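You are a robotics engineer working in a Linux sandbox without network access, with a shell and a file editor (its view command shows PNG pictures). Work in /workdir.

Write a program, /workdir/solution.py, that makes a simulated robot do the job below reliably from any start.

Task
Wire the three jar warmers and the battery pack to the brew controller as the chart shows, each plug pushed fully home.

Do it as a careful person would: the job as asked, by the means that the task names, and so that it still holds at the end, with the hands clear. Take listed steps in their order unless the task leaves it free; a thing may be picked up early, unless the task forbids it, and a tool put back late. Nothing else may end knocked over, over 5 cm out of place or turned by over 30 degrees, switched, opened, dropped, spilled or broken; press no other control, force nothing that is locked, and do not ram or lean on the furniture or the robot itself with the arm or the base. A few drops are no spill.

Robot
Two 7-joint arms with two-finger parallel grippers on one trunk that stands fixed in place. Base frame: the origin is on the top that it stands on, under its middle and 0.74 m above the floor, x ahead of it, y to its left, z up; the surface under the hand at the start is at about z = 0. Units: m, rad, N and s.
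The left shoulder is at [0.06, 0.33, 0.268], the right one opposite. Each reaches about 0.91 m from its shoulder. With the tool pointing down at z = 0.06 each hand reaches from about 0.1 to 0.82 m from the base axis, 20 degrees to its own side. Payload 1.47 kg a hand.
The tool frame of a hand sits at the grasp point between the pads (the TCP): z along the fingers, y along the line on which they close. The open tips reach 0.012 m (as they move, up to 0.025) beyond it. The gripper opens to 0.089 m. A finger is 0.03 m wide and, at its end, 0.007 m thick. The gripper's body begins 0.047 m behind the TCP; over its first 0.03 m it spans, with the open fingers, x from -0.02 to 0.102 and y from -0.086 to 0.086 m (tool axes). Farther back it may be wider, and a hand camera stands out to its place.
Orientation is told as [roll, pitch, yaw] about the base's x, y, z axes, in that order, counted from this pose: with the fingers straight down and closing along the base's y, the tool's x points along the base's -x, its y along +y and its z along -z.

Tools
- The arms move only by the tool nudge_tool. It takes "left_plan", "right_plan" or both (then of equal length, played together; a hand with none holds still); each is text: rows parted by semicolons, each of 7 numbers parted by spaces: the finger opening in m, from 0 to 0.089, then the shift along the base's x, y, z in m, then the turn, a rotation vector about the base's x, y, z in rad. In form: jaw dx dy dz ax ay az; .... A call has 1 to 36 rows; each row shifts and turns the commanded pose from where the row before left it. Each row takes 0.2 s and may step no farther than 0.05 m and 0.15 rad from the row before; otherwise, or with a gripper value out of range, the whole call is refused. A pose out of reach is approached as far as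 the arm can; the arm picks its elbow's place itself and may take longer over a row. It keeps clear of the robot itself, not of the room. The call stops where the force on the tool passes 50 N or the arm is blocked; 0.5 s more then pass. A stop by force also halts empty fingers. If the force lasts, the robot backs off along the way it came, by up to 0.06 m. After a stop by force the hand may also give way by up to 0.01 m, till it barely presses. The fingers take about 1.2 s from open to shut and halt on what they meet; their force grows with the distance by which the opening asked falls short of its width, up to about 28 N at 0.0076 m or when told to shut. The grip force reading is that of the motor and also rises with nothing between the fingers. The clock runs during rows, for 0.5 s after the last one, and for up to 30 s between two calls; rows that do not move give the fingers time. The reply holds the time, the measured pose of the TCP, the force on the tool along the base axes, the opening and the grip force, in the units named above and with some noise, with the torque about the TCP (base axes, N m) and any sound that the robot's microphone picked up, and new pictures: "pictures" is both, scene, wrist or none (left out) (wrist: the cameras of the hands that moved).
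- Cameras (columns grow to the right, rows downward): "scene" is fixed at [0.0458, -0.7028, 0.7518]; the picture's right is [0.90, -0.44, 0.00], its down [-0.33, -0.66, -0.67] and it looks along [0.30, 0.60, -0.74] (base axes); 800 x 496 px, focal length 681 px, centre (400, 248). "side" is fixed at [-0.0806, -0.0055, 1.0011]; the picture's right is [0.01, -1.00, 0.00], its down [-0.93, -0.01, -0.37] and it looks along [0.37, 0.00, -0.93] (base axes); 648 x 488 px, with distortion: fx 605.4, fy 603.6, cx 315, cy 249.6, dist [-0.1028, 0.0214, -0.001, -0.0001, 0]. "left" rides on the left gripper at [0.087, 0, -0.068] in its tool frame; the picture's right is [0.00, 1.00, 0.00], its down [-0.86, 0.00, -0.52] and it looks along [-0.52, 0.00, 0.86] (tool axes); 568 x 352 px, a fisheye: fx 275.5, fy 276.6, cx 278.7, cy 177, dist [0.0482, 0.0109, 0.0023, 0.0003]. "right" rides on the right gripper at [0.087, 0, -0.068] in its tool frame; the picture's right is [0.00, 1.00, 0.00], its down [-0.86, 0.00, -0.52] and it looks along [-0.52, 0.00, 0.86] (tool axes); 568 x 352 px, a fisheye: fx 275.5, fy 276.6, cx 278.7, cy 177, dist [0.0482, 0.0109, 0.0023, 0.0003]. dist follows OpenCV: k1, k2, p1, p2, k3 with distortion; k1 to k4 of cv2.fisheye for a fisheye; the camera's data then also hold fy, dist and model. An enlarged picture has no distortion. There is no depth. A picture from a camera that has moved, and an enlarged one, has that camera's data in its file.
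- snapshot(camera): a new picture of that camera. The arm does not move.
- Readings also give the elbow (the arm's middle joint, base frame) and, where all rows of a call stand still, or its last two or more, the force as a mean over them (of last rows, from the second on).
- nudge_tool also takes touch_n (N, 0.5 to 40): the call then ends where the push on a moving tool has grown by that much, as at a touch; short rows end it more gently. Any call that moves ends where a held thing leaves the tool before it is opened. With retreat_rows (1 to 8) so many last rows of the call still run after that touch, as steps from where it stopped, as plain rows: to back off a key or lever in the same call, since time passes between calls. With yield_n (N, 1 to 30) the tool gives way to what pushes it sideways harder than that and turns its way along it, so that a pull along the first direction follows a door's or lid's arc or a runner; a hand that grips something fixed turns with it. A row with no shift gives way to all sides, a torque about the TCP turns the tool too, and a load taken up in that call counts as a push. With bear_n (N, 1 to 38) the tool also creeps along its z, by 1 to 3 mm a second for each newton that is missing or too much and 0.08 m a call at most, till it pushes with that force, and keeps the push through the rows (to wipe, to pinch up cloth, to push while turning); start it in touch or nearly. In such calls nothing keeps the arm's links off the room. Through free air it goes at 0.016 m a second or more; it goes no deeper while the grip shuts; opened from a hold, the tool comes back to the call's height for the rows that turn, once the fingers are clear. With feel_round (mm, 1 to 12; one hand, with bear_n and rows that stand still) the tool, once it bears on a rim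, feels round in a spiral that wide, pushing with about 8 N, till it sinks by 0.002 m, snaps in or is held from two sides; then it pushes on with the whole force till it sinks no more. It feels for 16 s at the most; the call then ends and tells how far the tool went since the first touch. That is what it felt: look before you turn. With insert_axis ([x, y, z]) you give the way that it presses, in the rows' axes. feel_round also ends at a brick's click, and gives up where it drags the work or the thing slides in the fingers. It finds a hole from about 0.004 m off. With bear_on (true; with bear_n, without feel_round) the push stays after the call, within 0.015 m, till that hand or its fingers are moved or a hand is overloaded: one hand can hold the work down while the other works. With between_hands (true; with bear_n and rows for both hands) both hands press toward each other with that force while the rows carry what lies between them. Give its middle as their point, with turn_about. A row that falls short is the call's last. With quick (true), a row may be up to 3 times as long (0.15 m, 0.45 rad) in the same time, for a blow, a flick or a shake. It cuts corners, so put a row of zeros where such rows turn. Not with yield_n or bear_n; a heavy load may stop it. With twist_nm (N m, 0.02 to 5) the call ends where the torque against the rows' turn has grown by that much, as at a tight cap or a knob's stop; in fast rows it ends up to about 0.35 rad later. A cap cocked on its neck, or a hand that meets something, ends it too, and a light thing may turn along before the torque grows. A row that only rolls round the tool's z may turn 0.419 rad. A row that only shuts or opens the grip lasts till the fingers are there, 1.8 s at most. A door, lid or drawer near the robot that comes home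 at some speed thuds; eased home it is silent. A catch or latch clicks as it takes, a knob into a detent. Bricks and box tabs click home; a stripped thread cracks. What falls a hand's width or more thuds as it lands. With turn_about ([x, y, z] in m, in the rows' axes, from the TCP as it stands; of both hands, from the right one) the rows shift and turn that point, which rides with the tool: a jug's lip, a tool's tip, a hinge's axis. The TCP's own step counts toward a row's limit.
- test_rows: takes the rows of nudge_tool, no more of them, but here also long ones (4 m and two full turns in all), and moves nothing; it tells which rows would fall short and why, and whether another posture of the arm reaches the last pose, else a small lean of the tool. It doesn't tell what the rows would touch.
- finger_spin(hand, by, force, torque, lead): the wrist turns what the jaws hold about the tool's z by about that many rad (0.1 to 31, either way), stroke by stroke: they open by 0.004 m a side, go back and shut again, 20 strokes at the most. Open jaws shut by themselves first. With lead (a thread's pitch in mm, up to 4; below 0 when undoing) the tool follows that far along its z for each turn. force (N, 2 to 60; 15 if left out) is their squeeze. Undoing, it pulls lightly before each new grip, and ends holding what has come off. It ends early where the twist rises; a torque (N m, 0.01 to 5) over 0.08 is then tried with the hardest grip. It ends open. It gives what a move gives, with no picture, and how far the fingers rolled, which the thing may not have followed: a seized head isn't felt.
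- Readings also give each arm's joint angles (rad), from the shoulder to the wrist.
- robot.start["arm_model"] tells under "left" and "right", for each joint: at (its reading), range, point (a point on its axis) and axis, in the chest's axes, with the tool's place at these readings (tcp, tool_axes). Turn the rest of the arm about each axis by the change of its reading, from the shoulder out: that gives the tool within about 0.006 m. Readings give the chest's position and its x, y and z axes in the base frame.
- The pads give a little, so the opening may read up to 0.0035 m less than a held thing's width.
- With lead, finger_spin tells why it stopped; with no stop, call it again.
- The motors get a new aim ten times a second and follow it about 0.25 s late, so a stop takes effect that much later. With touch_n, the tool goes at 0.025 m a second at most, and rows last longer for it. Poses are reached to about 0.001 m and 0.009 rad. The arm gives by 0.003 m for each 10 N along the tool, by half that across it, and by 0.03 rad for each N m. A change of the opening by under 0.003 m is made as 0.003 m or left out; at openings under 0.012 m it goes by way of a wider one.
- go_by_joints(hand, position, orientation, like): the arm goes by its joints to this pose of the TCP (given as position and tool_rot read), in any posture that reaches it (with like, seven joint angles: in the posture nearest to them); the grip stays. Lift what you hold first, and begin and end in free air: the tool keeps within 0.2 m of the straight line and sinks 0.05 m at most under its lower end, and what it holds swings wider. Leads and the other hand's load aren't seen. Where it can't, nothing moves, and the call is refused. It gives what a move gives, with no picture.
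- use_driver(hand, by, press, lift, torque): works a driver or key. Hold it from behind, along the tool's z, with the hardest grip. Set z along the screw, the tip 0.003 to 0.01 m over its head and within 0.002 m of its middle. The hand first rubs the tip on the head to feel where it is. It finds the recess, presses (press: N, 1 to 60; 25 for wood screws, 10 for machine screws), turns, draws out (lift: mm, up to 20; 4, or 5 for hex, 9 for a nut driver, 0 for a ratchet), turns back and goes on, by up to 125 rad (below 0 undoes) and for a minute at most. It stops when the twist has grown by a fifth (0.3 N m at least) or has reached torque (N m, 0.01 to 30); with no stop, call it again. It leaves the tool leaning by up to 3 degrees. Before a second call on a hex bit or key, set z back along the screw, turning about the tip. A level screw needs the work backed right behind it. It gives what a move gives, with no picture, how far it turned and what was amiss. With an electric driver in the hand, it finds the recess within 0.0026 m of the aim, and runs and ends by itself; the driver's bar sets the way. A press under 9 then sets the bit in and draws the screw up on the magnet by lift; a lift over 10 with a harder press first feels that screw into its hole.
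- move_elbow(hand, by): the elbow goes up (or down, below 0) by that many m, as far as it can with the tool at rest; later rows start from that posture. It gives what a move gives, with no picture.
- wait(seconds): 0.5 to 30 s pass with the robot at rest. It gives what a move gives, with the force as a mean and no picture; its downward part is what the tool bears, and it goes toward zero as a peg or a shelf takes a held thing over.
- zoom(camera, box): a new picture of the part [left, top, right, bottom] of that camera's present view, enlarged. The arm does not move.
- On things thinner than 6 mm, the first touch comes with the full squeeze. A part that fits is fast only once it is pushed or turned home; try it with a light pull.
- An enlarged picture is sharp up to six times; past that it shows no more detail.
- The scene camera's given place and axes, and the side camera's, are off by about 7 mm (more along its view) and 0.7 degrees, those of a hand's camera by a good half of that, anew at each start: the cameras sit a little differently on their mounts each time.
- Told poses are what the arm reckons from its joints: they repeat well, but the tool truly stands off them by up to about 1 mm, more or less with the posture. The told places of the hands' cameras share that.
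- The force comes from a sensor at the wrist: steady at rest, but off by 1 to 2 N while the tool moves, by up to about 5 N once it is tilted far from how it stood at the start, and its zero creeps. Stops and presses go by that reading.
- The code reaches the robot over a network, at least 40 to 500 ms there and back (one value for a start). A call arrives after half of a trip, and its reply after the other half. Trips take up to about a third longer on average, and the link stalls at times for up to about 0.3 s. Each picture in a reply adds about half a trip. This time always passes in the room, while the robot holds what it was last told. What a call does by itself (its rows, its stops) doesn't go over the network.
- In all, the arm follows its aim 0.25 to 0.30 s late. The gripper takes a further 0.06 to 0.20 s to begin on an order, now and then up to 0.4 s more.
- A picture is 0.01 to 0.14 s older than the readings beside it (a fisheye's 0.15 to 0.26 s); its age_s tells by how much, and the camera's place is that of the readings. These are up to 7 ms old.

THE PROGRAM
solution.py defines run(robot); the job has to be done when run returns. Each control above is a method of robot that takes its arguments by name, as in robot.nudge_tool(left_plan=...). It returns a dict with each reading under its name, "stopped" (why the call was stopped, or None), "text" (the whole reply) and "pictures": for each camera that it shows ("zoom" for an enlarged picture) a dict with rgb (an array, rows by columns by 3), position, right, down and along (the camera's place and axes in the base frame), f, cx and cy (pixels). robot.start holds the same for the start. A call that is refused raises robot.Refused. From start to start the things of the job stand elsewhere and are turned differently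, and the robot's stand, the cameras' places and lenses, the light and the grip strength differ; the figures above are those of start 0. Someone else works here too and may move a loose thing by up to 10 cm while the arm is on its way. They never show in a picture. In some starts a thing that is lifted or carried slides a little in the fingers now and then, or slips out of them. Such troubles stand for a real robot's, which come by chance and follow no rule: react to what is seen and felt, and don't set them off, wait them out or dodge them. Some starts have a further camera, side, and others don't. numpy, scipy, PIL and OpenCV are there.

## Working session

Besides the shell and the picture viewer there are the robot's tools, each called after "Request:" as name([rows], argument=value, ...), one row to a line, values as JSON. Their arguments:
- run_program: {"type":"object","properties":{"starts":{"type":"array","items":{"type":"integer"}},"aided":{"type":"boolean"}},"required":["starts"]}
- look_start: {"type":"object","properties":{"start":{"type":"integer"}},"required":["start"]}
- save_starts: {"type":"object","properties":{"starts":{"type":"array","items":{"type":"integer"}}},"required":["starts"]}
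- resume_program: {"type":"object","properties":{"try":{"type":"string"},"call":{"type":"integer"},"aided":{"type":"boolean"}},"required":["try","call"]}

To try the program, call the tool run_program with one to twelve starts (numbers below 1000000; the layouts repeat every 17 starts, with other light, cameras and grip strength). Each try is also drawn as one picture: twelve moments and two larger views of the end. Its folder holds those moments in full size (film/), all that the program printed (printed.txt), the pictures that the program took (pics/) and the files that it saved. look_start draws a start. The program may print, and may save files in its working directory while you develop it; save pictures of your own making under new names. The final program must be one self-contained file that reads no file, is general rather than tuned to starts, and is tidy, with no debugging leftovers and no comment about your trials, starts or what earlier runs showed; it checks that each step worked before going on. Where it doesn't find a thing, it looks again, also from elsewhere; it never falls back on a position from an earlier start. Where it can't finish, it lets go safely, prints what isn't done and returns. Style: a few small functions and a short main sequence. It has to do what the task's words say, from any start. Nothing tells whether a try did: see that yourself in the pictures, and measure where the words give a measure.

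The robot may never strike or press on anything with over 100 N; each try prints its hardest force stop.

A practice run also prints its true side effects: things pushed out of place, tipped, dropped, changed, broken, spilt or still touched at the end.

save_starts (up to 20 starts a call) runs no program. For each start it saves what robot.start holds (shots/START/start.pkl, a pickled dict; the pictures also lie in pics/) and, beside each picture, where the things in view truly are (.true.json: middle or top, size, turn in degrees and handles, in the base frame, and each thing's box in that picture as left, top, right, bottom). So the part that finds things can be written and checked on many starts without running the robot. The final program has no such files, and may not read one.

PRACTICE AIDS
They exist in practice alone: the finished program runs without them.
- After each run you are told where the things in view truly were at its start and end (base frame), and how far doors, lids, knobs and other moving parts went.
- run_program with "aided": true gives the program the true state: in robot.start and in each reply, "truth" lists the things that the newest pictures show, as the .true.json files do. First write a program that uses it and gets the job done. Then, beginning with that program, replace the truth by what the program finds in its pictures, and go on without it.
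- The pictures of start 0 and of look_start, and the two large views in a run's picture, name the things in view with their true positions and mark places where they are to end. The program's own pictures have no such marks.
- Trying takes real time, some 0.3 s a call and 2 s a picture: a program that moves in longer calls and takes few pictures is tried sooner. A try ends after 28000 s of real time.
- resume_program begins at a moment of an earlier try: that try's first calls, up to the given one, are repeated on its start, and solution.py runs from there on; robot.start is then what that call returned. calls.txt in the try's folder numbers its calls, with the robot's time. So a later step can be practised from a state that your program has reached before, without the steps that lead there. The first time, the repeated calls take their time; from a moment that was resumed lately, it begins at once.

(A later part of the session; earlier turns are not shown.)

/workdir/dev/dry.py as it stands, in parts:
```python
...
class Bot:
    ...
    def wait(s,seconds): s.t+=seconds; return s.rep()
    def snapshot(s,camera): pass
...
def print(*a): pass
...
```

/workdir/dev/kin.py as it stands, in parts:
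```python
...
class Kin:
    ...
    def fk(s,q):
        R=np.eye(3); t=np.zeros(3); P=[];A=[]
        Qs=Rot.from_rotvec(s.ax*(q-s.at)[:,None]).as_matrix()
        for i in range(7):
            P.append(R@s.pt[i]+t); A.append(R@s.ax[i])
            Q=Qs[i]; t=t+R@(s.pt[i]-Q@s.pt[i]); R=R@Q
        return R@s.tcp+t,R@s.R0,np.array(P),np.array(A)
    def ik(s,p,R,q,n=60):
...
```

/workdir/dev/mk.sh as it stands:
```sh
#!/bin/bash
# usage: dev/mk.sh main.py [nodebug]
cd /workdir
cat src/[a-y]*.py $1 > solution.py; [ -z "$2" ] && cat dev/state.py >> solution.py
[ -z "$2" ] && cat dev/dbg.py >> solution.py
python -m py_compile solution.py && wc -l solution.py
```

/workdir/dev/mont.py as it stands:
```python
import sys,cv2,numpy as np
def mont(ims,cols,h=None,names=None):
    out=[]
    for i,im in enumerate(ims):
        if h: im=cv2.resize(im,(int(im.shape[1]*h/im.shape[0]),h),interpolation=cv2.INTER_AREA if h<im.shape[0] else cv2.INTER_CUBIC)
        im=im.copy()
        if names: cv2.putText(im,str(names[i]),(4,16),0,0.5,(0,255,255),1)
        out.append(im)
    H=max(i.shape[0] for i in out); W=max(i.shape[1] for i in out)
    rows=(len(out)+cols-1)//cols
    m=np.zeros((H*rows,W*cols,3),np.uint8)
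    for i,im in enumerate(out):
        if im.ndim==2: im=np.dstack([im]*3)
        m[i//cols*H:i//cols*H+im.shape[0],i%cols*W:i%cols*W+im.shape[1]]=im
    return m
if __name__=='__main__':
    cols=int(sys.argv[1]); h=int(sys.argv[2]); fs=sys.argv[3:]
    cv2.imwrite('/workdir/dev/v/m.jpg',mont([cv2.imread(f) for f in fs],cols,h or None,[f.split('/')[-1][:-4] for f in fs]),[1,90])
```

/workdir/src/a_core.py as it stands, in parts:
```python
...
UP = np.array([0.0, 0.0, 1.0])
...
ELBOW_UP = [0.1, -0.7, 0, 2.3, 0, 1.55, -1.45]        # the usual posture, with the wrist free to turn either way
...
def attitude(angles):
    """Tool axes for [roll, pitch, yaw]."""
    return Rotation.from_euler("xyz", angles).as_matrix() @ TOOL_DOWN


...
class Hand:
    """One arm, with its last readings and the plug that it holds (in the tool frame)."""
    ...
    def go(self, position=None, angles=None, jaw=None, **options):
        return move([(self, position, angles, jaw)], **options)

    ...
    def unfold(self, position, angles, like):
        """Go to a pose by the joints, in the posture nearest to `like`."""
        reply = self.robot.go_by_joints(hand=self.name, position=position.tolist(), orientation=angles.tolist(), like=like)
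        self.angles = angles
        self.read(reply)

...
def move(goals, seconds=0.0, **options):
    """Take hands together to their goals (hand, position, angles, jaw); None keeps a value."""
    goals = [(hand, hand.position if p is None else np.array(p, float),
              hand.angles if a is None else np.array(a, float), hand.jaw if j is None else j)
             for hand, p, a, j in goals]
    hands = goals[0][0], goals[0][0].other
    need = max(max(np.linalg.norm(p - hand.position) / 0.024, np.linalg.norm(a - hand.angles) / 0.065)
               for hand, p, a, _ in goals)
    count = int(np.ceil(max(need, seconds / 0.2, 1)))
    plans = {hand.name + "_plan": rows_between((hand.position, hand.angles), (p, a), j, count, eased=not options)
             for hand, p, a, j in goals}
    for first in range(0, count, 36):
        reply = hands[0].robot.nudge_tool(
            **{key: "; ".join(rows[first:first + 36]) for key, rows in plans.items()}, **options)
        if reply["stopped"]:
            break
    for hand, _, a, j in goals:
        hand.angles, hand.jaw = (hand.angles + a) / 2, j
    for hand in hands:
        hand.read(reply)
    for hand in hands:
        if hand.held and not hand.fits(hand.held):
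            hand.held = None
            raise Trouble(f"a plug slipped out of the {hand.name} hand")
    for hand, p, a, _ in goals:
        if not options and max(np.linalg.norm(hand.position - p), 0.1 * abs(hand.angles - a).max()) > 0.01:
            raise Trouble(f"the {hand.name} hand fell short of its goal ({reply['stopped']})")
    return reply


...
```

```bash
cd /workdir && for s in 26 31 20; do echo == $s; awk '/^  \[2[6-9]\]|^  \[3[0-9]\]|^PICK/' runs/020_start$s/log.txt | grep -v -E "zoom|snapshot" | sed -E "s/ f\[[^]]*\] w[^ ]*//; s/\{'hand.*//; s/nudge_tool//; s/, /,/g" | cut -c1-200; done
```

```text
== 26
  [27] t=48.1  R p[0.3304,-0.4004,0.3605] r[0.002,-0.002,-1.573] q[0.07,-0.69,-0.21,2.24,-0.13,1.58,-1.66]  
  [28] test_rows: left hand would fall short: row 8,9,10,11,12 (row 8: the arm would meet the robot's body; short by 0.01 m and 0.0 rad; another posture of the arm reaches the last pose)
  [29] t=53.2 go_by_joints L p[0.0918,0.0749,0.2302] r[-0.002,0.452,1.217] q[0.58,-0.57,0.28,2.59,-2.47,-0.99,1.71] 
  [30] t=54.5  L p[0.0917,0.0747,0.181] r[0.004,0.448,1.215] q[0.6,-0.5,0.27,2.71,-2.41,-0.83,1.58]  
PICK left red [0.0931 0.0761 0.0305] [-0.0008  0.4494  1.2328] 0.167 0.011 True [1.8591 1.2983 0.0131]
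  [32] t=56.5  L p[0.0931,0.0764,0.1] r[-0.002,0.445,1.227] q[0.67,-0.29,0.14,2.89,-2.18,-0.54,1.2]  
  [33] t=58.1  L p[0.0932,0.0758,0.0469] r[0.002,0.454,1.236] q[0.76,-0.09,-0.05,3.09,-1.5,-0.41,0.35]  
  [34] t=60.1  L p[0.093,0.0767,0.0309] r[-0.005,0.451,1.234] q[0.78,-0.02,-0.01,3.16,-1.14,-0.45,0.0] {'touch_n': 8} 
  [35] t=61.5  L p[0.0929,0.0768,0.0309] r[-0.005,0.451,1.234] q[0.78,-0.02,-0.01,3.16,-1.14,-0.45,0.0]  
  [36] t=63.8  L p[0.0936,0.0748,0.1105] r[-0.007,0.452,1.234] q[0.59,-0.34,0.23,2.88,-2.19,-0.59,1.24]  
  [37] t=68.7  L p[0.239,0.0764,0.4197] r[-0.005,0.448,1.234] q[0.29,-0.2,0.26,1.75,-2.65,-1.49,1.76]  
== 31
  [27] t=54.4  R p[0.3294,-0.3993,0.3588] r[0.002,0.002,-1.571] q[0.07,-0.69,-0.2,2.25,-0.13,1.58,-1.67]  
  [28] test_rows: every row is in reach
  [29] t=58.0  L p[0.1268,0.1034,0.1781] r[-0.003,0.002,2.185] q[0.31,-1.23,0.81,2.79,0.76,1.48,-0.39]  
PICK left red [0.1249 0.1042 0.0285] [ 0.0001 -0.15    2.1837] 0.271 0.03 False [-1.926   0.2091  0.007 ]
  [31] t=60.4  L p[0.1247,0.105,0.0988] r[0.002,-0.152,2.183] q[0.19,-1.01,1.1,2.82,0.89,1.31,-0.43]  
  [32] t=62.5  L p[0.1252,0.1041,0.0445] r[0.002,-0.15,2.183] q[0.26,-0.6,1.17,2.89,0.82,0.87,-0.3]  
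  [33] t=64.5  L p[0.1249,0.1036,0.0288] r[0.002,-0.148,2.187] q[0.21,-0.51,1.24,2.9,0.83,0.77,-0.29] {'touch_n': 8} 
  [34] t=66.1  L p[0.1249,0.1037,0.0287] r[0.002,-0.148,2.192] q[0.21,-0.51,1.24,2.9,0.83,0.77,-0.28]  
  [35] t=68.5  L p[0.1248,0.1044,0.1089] r[0.0,-0.148,2.192] q[0.39,-0.81,0.91,2.83,0.69,1.17,-0.26]  
  [36] t=73.5  L p[0.2401,0.1048,0.5001] r[0.002,-0.148,2.192] q[0.11,-0.4,0.51,1.53,0.16,2.1,-0.3]  
PICKED red 36
  [38] t=78.9  L p[0.329,0.0009,0.6656] r[-0.002,1.051,1.572] q[0.37,-0.4,0.04,1.6,0.95,1.42,-1.04]  
  [39] t=82.7  L p[0.329,0.0009,0.6656] r[-0.002,1.051,1.572] q[0.37,-0.4,0.04,1.6,0.95,1.42,-1.04]  
== 20
  [27] t=61.9  R p[0.3297,-0.4006,0.3595] r[0.0,0.002,-1.571] q[0.07,-0.69,-0.21,2.24,-0.13,1.58,-1.67]  
  [28] test_rows: every row is in reach
  [29] t=65.9  L p[0.136,0.088,0.1787] r[0.004,0.003,1.946] q[0.26,-1.15,0.85,2.75,0.77,1.43,-0.64]  
PICK left red [0.1363 0.0869 0.0285] [ 0.0003 -0.1501  1.9566] 0.292 0.023 False [ 0.7622 -0.4232  0.0044]
  [31] t=68.8  L p[0.136,0.0867,0.0982] r[-0.004,-0.149,1.958] q[0.12,-0.96,1.18,2.75,0.88,1.26,-0.64]  
  [32] t=70.8  L p[0.1365,0.0869,0.0444] r[-0.002,-0.15,1.958] q[0.01,-0.85,1.41,2.79,1.02,1.07,-0.68]  
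  [33] t=72.9  L p[0.1359,0.0867,0.0292] r[0.007,-0.152,1.956] q[-0.04,-0.82,1.49,2.79,1.07,1.02,-0.7] {'touch_n': 8} 
  [34] t=74.7  L p[0.1359,0.0868,0.0291] r[0.007,-0.15,1.956] q[-0.04,-0.82,1.49,2.79,1.07,1.02,-0.7]  
  [35] t=77.3  L p[0.1365,0.0864,0.1085] r[0.005,-0.15,1.956] q[0.12,-0.96,1.13,2.74,0.85,1.29,-0.64]  
  [36] t=82.5  L p[0.2397,0.087,0.4996] r[0.007,-0.15,1.956] q[-0.2,-0.46,0.73,1.49,0.24,2.11,-0.61]  
PICKED red 36
  [38] t=88.2  L p[0.3305,0.0004,0.6651] r[0.003,1.051,1.574] q[0.01,-0.41,0.25,1.58,1.1,1.54,-1.1]  
  [39] t=92.2  L p[0.3304,0.0005,0.6652] r[0.003,1.051,1.574] q[0.01,-0.41,0.25,1.58,1.1,1.54,-1.1]  
```

```bash
cd /workdir && cat > dev/e13.py <<'E'


def run(robot):
    robot.start=dict(robot.wait(seconds=0.5)); robot.start['pictures']={n:robot.snapshot(camera=n)['pictures'][n] for n in ('left','right')}
    hands=[Hand(robot,'left'),Hand(robot,'right')]; hands[0].other,hands[1].other=hands[::-1]
    h=hands[0]; h.jaw=0; p=h.position.copy(); a=h.angles.copy()
    for z in (0.36,0.3,0.24):
        h.go([p[0]+0.03,p[1],z],seconds=3)
        for q,b in ((h.position+UP*0.02,a),(np.array([0.3,0.2,0.5]),np.array([0,0.5,1.57])),(np.array([0.31,0.27,0.38]),np.array([0,0.5,1.57]))):
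            try:
                h.unfold(q,b,ELBOW_UP); print('OK',z,q); robot.snapshot(camera='scene'); return
            except robot.Refused as e: print('refused',z,q,e)
E
dev/mk.sh dev/e13.py
```

```text
1236 solution.py
```

Request:
resume_program(try="020_start26", call=36, aided=true)

```text
start 26: the program ran to its end; ended at 78 s after 15 calls; force stops 0; side effects: red lead0 b is still touched; picture: runs/021_start26/film.png
truly, at the start (base frame, m): red lead middle [0.104, 0.169, 0.003]; red plug middle [0.052, 0.084, 0.007], turned 161.0 degrees; red plug middle [0.09, 0.07, 0.007], turned 161.0 degrees; red lead middle [0.35, -0.366, 0.003]; red plug middle [0.331, -0.269, 0.007], turned -180.0 degrees; red plug middle [0.371, -0.269, 0.007], turned 180.0 degrees; red lead middle [0.343, 0.262, 0.003]; red plug middle [0.317, 0.166, 0.007], turned 177.0 degrees; red plug middle [0.356, 0.164, 0.007], turned 176.0 degrees; blue lead middle [0.423, -0.367, 0.003]; blue plug middle [0.403, -0.267, 0.007], turned -180.0 degrees; blue plug middle [0.443, -0.267, 0.007], turned 180.0 degrees; blue lead middle [0.193, 0.247, 0.003]; blue plug middle [0.21, 0.147, 0.007], turned -159.0 degrees; blue plug middle [0.247, 0.161, 0.007], turned -160.0 degrees; blue lead middle [0.429, 0.263, 0.003]
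truly, at the end (base frame, m): red lead middle [0.175, 0.165, 0.137]; red plug middle [0.132, 0.14, 0.016], turned 45.0 degrees; red plug middle [0.12, 0.069, 0.215], turned 161.0 degrees; red lead middle [0.35, -0.366, 0.003]; red plug middle [0.331, -0.269, 0.007], turned -180.0 degrees; red plug middle [0.371, -0.269, 0.007], turned 180.0 degrees; red lead middle [0.343, 0.262, 0.003]; red plug middle [0.317, 0.166, 0.007], turned 177.0 degrees; red plug middle [0.356, 0.164, 0.007], turned 176.0 degrees; blue lead middle [0.423, -0.367, 0.003]; blue plug middle [0.403, -0.267, 0.007], turned -180.0 degrees; blue plug middle [0.443, -0.267, 0.007], turned 180.0 degrees; blue lead middle [0.193, 0.247, 0.003]; blue plug middle [0.21, 0.147, 0.007], turned -159.0 degrees; blue plug middle [0.247, 0.161, 0.007], turned -160.0 degrees; blue lead middle [0.429, 0.263, 0.003]
```

```bash
cd /workdir && grep -v -E "zoom|snapshot" runs/021*/log.txt | sed -E "s/ f\[[^]]*\] w[^ ]*//; s/\{'hand.*//; s/nudge_tool//; s/, /,/g" | cut -c1-200
```

```text
  [1] t=65.0 wait {'seconds': 0.5} 
  [4] t=69.0  L p[0.123,0.0748,0.3601] r[-0.007,0.452,1.232] q[0.38,-0.55,0.32,2.19,-2.54,-1.36,1.81]  
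refused 0.36 [0.123  0.0748 0.3801] it found no way there; nothing moved
refused 0.36 [0.3 0.2 0.5] it found no way there; nothing moved
refused 0.36 [0.31 0.27 0.38] it found no way there; nothing moved
  [8] t=73.1  L p[0.1232,0.0748,0.2996] r[-0.007,0.452,1.234] q[0.42,-0.56,0.3,2.38,-2.52,-1.19,1.73]  
refused 0.3 [0.1232 0.0748 0.3196] it found no way there; nothing moved
refused 0.3 [0.3 0.2 0.5] it found no way there; nothing moved
refused 0.3 [0.31 0.27 0.38] it found no way there; nothing moved
  [12] t=77.2  L p[0.1233,0.0748,0.2396] r[-0.007,0.452,1.234] q[0.44,-0.53,0.3,2.54,-2.47,-1.03,1.61]  
refused 0.24 [0.1233 0.0748 0.2596] it found no way there; nothing moved
refused 0.24 [0.3 0.2 0.5] it found no way there; nothing moved
refused 0.24 [0.31 0.27 0.38] it found no way there; nothing moved
```

```bash
cd /workdir/dev && cat > t13.py <<'E'
from off import *
from kin import Kin
K=Kin('left')
def dev(q0,q1):
    P=np.array([K.fk(np.array(q0)+(np.array(q1)-q0)*t)[0] for t in np.linspace(0,1,21)])
    a,b=P[0],P[-1]; d=b-a; t=np.clip((P-a)@d/(d@d+1e-9),0,1)
    return np.linalg.norm(P-a-np.outer(t,d),axis=1).max().round(3),(P[:,2].min()-min(a[2],b[2])).round(3)
qin=[0.19,-0.81,-0.29,2.43,0.33,1.52,-1.61]; qf=[0.58,-0.57,0.28,2.59,-2.47,-0.99,1.71]
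print('in',dev(qin,qf))
for q0 in ([0.44,-0.53,0.3,2.54,-2.47,-1.03,1.61],[0.59,-0.34,0.23,2.88,-2.19,-0.59,1.24]):
  p0,R0=K.fk(np.array(q0))[:2]
  for p,a in ((p0,[0,.45,1.23]),([.31,.27,.38],[0,.5,1.57]),([.31,.27,.34],[0,.545,1.57]),([.3,.1,.3],[0,.45,1.23]),([.3,.1,.2],[0,.45,1.23]),([.4,.1,.4],[0,0,1.23]),([.4,.1,.5],[0,0,1.23]),([.33,.4,.36],[0,0,1.57]),([.33,0,.6],[0,1.05,1.57]),([.45,.2,.45],[0,0,1.57])):
    q1,ok=K.ik(np.array(p),attitude(a),np.array(ELBOW_UP,float),100); print(np.round(p0,2),np.round(p,2),a,ok,q1.round(2),dev(q0,q1))
E
python t13.py
```

```text
in (np.float64(0.27), np.float64(0.0))
[0.12 0.08 0.24] [0.12 0.08 0.24] [0, 0.45, 1.23] True [ 0.52 -1.21  0.38  2.86  0.8   1.36 -1.36] (np.float64(0.285), np.float64(0.0))
[0.12 0.08 0.24] [0.31 0.27 0.38] [0, 0.5, 1.57] True [ 0.15 -0.78 -0.23  2.31  0.34  1.6  -1.58] (np.float64(0.268), np.float64(0.0))
[0.12 0.08 0.24] [0.31 0.27 0.34] [0, 0.545, 1.57] True [ 0.16 -0.81 -0.28  2.45  0.35  1.51 -1.63] (np.float64(0.268), np.float64(0.0))
[0.12 0.08 0.24] [0.3 0.1 0.3] [0, 0.45, 1.23] True [ 0.39 -0.6   0.06  2.44  0.51  1.29 -1.61] (np.float64(0.202), np.float64(0.0))
[0.12 0.08 0.24] [0.3 0.1 0.2] [0, 0.45, 1.23] True [ 0.46 -0.51  0.04  2.66  0.56  1.   -1.73] (np.float64(0.224), np.float64(0.0))
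[0.12 0.08 0.24] [0.4 0.1 0.4] [0, 0, 1.23] True [ 0.27 -0.21  0.28  1.76  0.06  1.58 -1.37] (np.float64(0.187), np.float64(0.0))
[0.12 0.08 0.24] [0.4 0.1 0.5] [0, 0, 1.23] True [ 0.27 -0.06  0.3   1.31  0.02  1.9  -1.33] (np.float64(0.194), np.float64(0.0))
[0.12 0.08 0.24] [0.33 0.4  0.36] [0, 0, 1.57] True [ 0.05 -0.68 -0.19  2.24 -0.12  1.58 -1.68] (np.float64(0.328), np.float64(0.0))
[0.12 0.08 0.24] [0.33 0.   0.6 ] [0, 1.05, 1.57] True [ 0.3  -0.5   0.1   1.86  1.01  1.35 -1.18] (np.float64(0.187), np.float64(0.0))
[0.12 0.08 0.24] [0.45 0.2  0.45] [0, 0, 1.57] True [ 0.14 -0.15  0.15  1.56  0.02  1.73 -1.27] (np.float64(0.24), np.float64(0.0))
[0.09 0.08 0.11] [0.09 0.08 0.11] [0, 0.45, 1.23] False [ 0.81 -1.14  0.73  3.16  1.24  0.97 -1.38] (np.float64(0.177), np.float64(0.0))
[0.09 0.08 0.11] [0.31 0.27 0.38] [0, 0.5, 1.57] True [ 0.15 -0.78 -0.23  2.31  0.34  1.6  -1.58] (np.float64(0.227), np.float64(0.0))
[0.09 0.08 0.11] [0.31 0.27 0.34] [0, 0.545, 1.57] True [ 0.16 -0.81 -0.28  2.45  0.35  1.51 -1.63] (np.float64(0.213), np.float64(0.0))
[0.09 0.08 0.11] [0.3 0.1 0.3] [0, 0.45, 1.23] True [ 0.39 -0.6   0.06  2.44  0.51  1.29 -1.61] (np.float64(0.141), np.float64(0.0))
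[0.09 0.08 0.11] [0.3 0.1 0.2] [0, 0.45, 1.23] True [ 0.46 -0.51  0.04  2.66  0.56  1.   -1.73] (np.float64(0.101), np.float64(0.0))
[0.09 0.08 0.11] [0.4 0.1 0.4] [0, 0, 1.23] True [ 0.27 -0.21  0.28  1.76  0.06  1.58 -1.37] (np.float64(0.157), np.float64(0.0))
[0.09 0.08 0.11] [0.4 0.1 0.5] [0, 0, 1.23] True [ 0.27 -0.06  0.3   1.31  0.02  1.9  -1.33] (np.float64(0.2), np.float64(0.0))
[0.09 0.08 0.11] [0.33 0.4  0.36] [0, 0, 1.57] True [ 0.05 -0.68 -0.19  2.24 -0.12  1.58 -1.68] (np.float64(0.274), np.float64(0.0))
[0.09 0.08 0.11] [0.33 0.   0.6 ] [0, 1.05, 1.57] True [ 0.3  -0.5   0.1   1.86  1.01  1.35 -1.18] (np.float64(0.235), np.float64(0.0))
[0.09 0.08 0.11] [0.45 0.2  0.45] [0, 0, 1.57] True [ 0.14 -0.15  0.15  1.56  0.02  1.73 -1.27] (np.float64(0.205), np.float64(0.0))
```

```bash
cd /workdir && ls && wc -l src/* dev/*.py
```

```text
__pycache__
dev
old
pics
runs
shots
solution.py
src
start0
   222 src/a_core.py
   111 src/b_calib.py
   112 src/c_devices.py
    64 src/d_chart.py
   116 src/e_plugs.py
    35 src/f_survey.py
   134 src/g_room.py
    86 src/h_pick.py
   111 src/i_hang.py
   167 src/j_plug.py
    59 src/z_main.py
    34 dev/dbg.py
    88 dev/dry.py
    24 dev/e1.py
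    25 dev/e10.py
    23 dev/e11.py
    20 dev/e12.py
    12 dev/e13.py
    45 dev/e2.py
    30 dev/e3.py
    18 dev/e4.py
    18 dev/e5.py
    15 dev/e6.py
    32 dev/e7.py
    33 dev/e8.py
    13 dev/e9.py
    20 dev/fake.py
    18 dev/k1.py
    29 dev/kin.py
    10 dev/lg.py
    61 dev/lib0.py
    18 dev/mont.py
    40 dev/off.py
    11 dev/picof.py
    32 dev/state.py
    11 dev/sum.py
    18 dev/t1.py
    19 dev/t10.py
    12 dev/t11.py
    15 dev/t12.py
    13 dev/t13.py
    13 dev/t2.py
    29 dev/t3.py
    14 dev/t4.py
    10 dev/t5.py
    28 dev/t6.py
    14 dev/t7.py
    20 dev/t8.py
     8 dev/t9.py
    28 dev/tools.py
    39 dev/two.py
  2177 total
```

```bash
cd /workdir && cat src/a_core.py
```

```text
"""Wire the jar warmers and the battery pack to the brew controller as the chart shows."""
import functools
from dataclasses import dataclass

import cv2
import numpy as np
from scipy.ndimage import map_coordinates, median_filter
from scipy.optimize import least_squares
from scipy.spatial.distance import cdist
from scipy.spatial.transform import Rotation

UP = np.array([0.0, 0.0, 1.0])
TOOL_DOWN = np.diag([-1.0, 1.0, -1.0])
SHOULDER = np.array([0.06, 0.33, 0.268])
CAMERA_IN_TOOL = np.array([0.087, 0.0, -0.068])
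CAMERA_PITCH = 0.545          # angle between the fingers and the hand camera's axis
OPEN = 0.089
ELBOW_UP = [0.1, -0.7, 0, 2.3, 0, 1.55, -1.45]        # the usual posture, with the wrist free to turn either way
WRIST_OVER = [0.3, 0.1, 0.6, 2.75, -2.7, -0.2, 1.6]   # the posture for reaching down close to the shoulder


class Trouble(Exception):
    """A step did not work."""


class Stuck(Exception):
    """The job cannot be finished."""


def unit(v):
    return v / np.linalg.norm(v, axis=-1, keepdims=True)


def turn(vector):
    return Rotation.from_rotvec(vector).as_matrix()


def heading(angle):
    return np.array([np.cos(angle), np.sin(angle), 0.0])


def wrap(angle):
    return (angle + np.pi) % (2 * np.pi) - np.pi


def attitude(angles):
    """Tool axes for [roll, pitch, yaw]."""
    return Rotation.from_euler("xyz", angles).as_matrix() @ TOOL_DOWN


# ---------------------------------------------------------------- cameras

class View:
    """A picture with its camera model, corrected by the camera's mount (turn, shift) and colour gain."""

    def __init__(self, picture, mount=np.zeros(6), gain=np.ones(3)):
        self.picture = picture
        self.rgb = np.float32(picture["rgb"] * gain)
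        told = np.column_stack([picture["right"], picture["down"], picture["along"]])
        told = Rotation.from_matrix(told).as_matrix()
        self.axes = told @ turn(mount[:3])
        self.origin = np.asarray(picture["position"]) + told @ mount[3:]
        self.focal = np.array([picture["f"], picture.get("fy", picture["f"])])
        self.centre = np.array([picture["cx"], picture["cy"]]) - 0.5
        self.fisheye = picture["dist"] if picture.get("model") == "fisheye" else None

    def _stretch(self, angle):
        return 1 + sum(k * angle ** (2 * i + 2) for i, k in enumerate(self.fisheye))

    def pixels(self, points):
        local = (np.asarray(points) - self.origin) @ self.axes
        if self.fisheye is None:
            flat = local[..., :2] / np.maximum(local[..., 2:], 1e-4)
        else:
            radius = np.linalg.norm(local[..., :2], axis=-1, keepdims=True) + 1e-12
            angle = np.arctan2(radius, local[..., 2:])
            flat = local[..., :2] / radius * angle * self._stretch(angle)
        return flat * self.focal + self.centre

    def rays(self, pixels):
        flat = (np.asarray(pixels, float) - self.centre) / self.focal
        depth = np.ones_like(flat[..., :1])
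        if self.fisheye is not None:
            radius = angle = np.linalg.norm(flat, axis=-1, keepdims=True) + 1e-12
            for _ in range(8):
                angle = radius / self._stretch(angle)
            flat, depth = flat / radius * np.sin(angle), np.cos(angle)
        return unit(np.concatenate([flat, depth], -1)) @ self.axes.T

    def sample(self, points):
        """The colours at which a grid of points appears; black outside the picture."""
        at = np.clip(self.pixels(points), -9, 9999).astype(np.float32)
        return cv2.remap(self.rgb, at[..., 0], at[..., 1], cv2.INTER_LINEAR)


# ---------------------------------------------------------------- arms

class Hand:
    """One arm, with its last readings and the plug that it holds (in the tool frame)."""

    def __init__(self, robot, name):
        self.robot, self.name = robot, name
        self.side = 1 if name == "left" else -1
        self.mount, self.gain = np.zeros(6), np.ones(3)
        self.lens = View(robot.start["pictures"][name])
        self.angles, self.held, self.other = np.zeros(3), None, None
        self.read(robot.start)
        self.jaw = min(self.width, OPEN)

    def read(self, reply):
        self.position = np.array(reply[self.name + "_position"])
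        self.angles = self.angles + wrap(np.array(reply[self.name + "_tool_rot"]) - self.angles)
        self.width = reply[self.name + "_gripper_width"]
        self.force = np.array(reply[self.name + "_contact_force"])

    def go(self, position=None, angles=None, jaw=None, **options):
        return move([(self, position, angles, jaw)], **options)

    def fits(self, held):
        return abs(self.width - BODY[held.colour][held.quarters()]) < 0.003

    def grip(self, held):
        """Shut the fingers on a plug that is to sit in them as `held`."""
        self.go(jaw=0)
        if not self.fits(held):
            raise Trouble(f"the {self.name} hand missed a {held.colour} plug")
        self.held = held

    def release(self, gap):
        self.held = None
        self.go(jaw=min(self.width + gap, OPEN))

    def can_reach(self, *poses):
        """Whether the arm can go through these poses from where it is."""
        rows, path = [], [(self.position, self.angles), *poses]
        for start, end in zip(path, path[1:]):
            rows += rows_between(start, end, self.jaw, 4 + int(abs(end[1] - start[1]).max() * 2), eased=False)
        return "short" not in self.robot.test_rows(**{self.name + "_plan": "; ".join(rows)})["text"]

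    def unfold(self, position, angles, like):
        """Go to a pose by the joints, in the posture nearest to `like`."""
        reply = self.robot.go_by_joints(hand=self.name, position=position.tolist(), orientation=angles.tolist(), like=like)
        self.angles = angles
        self.read(reply)

    def rest(self):
        self.unfold(*waiting(self), ELBOW_UP)

    def look(self, point=None, field=0.62):
        """An enlarged picture round a point, field rad to each side."""
        axes = attitude(self.angles)
        right, down, along = (axes @ turn([0, -CAMERA_PITCH, 0]) @ turn(UP * np.pi / 2)).T
        lens = View(self.lens.picture | dict(position=self.position + axes @ CAMERA_IN_TOOL, right=right, down=down,
                                             along=along), self.mount)
        height, width = lens.rgb.shape[:2]
        half = min(field * lens.focal[0], height / 2)
        x, y = np.clip(lens.centre if point is None else lens.pixels(point), half, [width - half, height - half])
        box = [int(x - half), int(y - half), int(x + half), int(y + half)]
        return View(self.robot.zoom(camera=self.name, box=box)["pictures"]["zoom"], self.mount, self.gain)


def waiting(hand):
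    return np.array([0.33, 0.4 * hand.side, 0.36]), UP * hand.side * np.pi / 2


def pose_for(held, plug):
    """The tool pose at which a plug that sits in the tool as `held` stands as `plug`."""
    axes = plug.axes @ held.axes.T
    return plug.front - axes @ held.front, Rotation.from_matrix(axes @ TOOL_DOWN).as_euler("xyz")


def wrist(hand, pose):
    """Where the wrist is for a pose, from the shoulder, mirrored to the left side."""
    return (pose[0] - 0.25 * attitude(pose[1])[:, 2]) * [1, hand.side, 1] - SHOULDER


def rows_between(start, end, jaw, count, eased=True):
    """Rows from one pose to another, easing in and out so that a hanging plug stays still."""
    share = np.linspace(0, 1, count + 1)
    if eased and count > 3:
        share = share - np.sin(2 * np.pi * share) / (2 * np.pi)
    places, angles = (a + np.outer(share, b - a) for a, b in zip(start, end))
    turns = Rotation.from_euler("xyz", angles)
    rows = np.hstack([np.diff(places, axis=0), (turns[1:] * turns[:-1].inv()).as_rotvec()])
    return [" ".join(f"{v:.5f}" for v in (jaw, *row)) for row in rows]


def move(goals, seconds=0.0, **options):
    """Take hands together to their goals (hand, position, angles, jaw); None keeps a value."""
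    goals = [(hand, hand.position if p is None else np.array(p, float),
              hand.angles if a is None else np.array(a, float), hand.jaw if j is None else j)
             for hand, p, a, j in goals]
    hands = goals[0][0], goals[0][0].other
    need = max(max(np.linalg.norm(p - hand.position) / 0.024, np.linalg.norm(a - hand.angles) / 0.065)
               for hand, p, a, _ in goals)
    count = int(np.ceil(max(need, seconds / 0.2, 1)))
    plans = {hand.name + "_plan": rows_between((hand.position, hand.angles), (p, a), j, count, eased=not options)
             for hand, p, a, j in goals}
    for first in range(0, count, 36):
        reply = hands[0].robot.nudge_tool(
            **{key: "; ".join(rows[first:first + 36]) for key, rows in plans.items()}, **options)
        if reply["stopped"]:
            break
    for hand, _, a, j in goals:
        hand.angles, hand.jaw = (hand.angles + a) / 2, j
    for hand in hands:
        hand.read(reply)
    for hand in hands:
        if hand.held and not hand.fits(hand.held):
            hand.held = None
            raise Trouble(f"a plug slipped out of the {hand.name} hand")
    for hand, p, a, _ in goals:
        if not options and max(np.linalg.norm(hand.position - p), 0.1 * abs(hand.angles - a).max()) > 0.01:
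            raise Trouble(f"the {hand.name} hand fell short of its goal ({reply['stopped']})")
    return reply


def camera_over(eye, target, yaw):
    """The tool pose that puts the hand camera at eye, tipped toward target in the plane of that yaw."""
    sight = np.asarray(target, float) - eye
    angles = np.array([0, CAMERA_PITCH - np.arctan2(sight @ heading(yaw), -sight[2]), yaw])
    return eye - attitude(angles) @ CAMERA_IN_TOOL, angles
```

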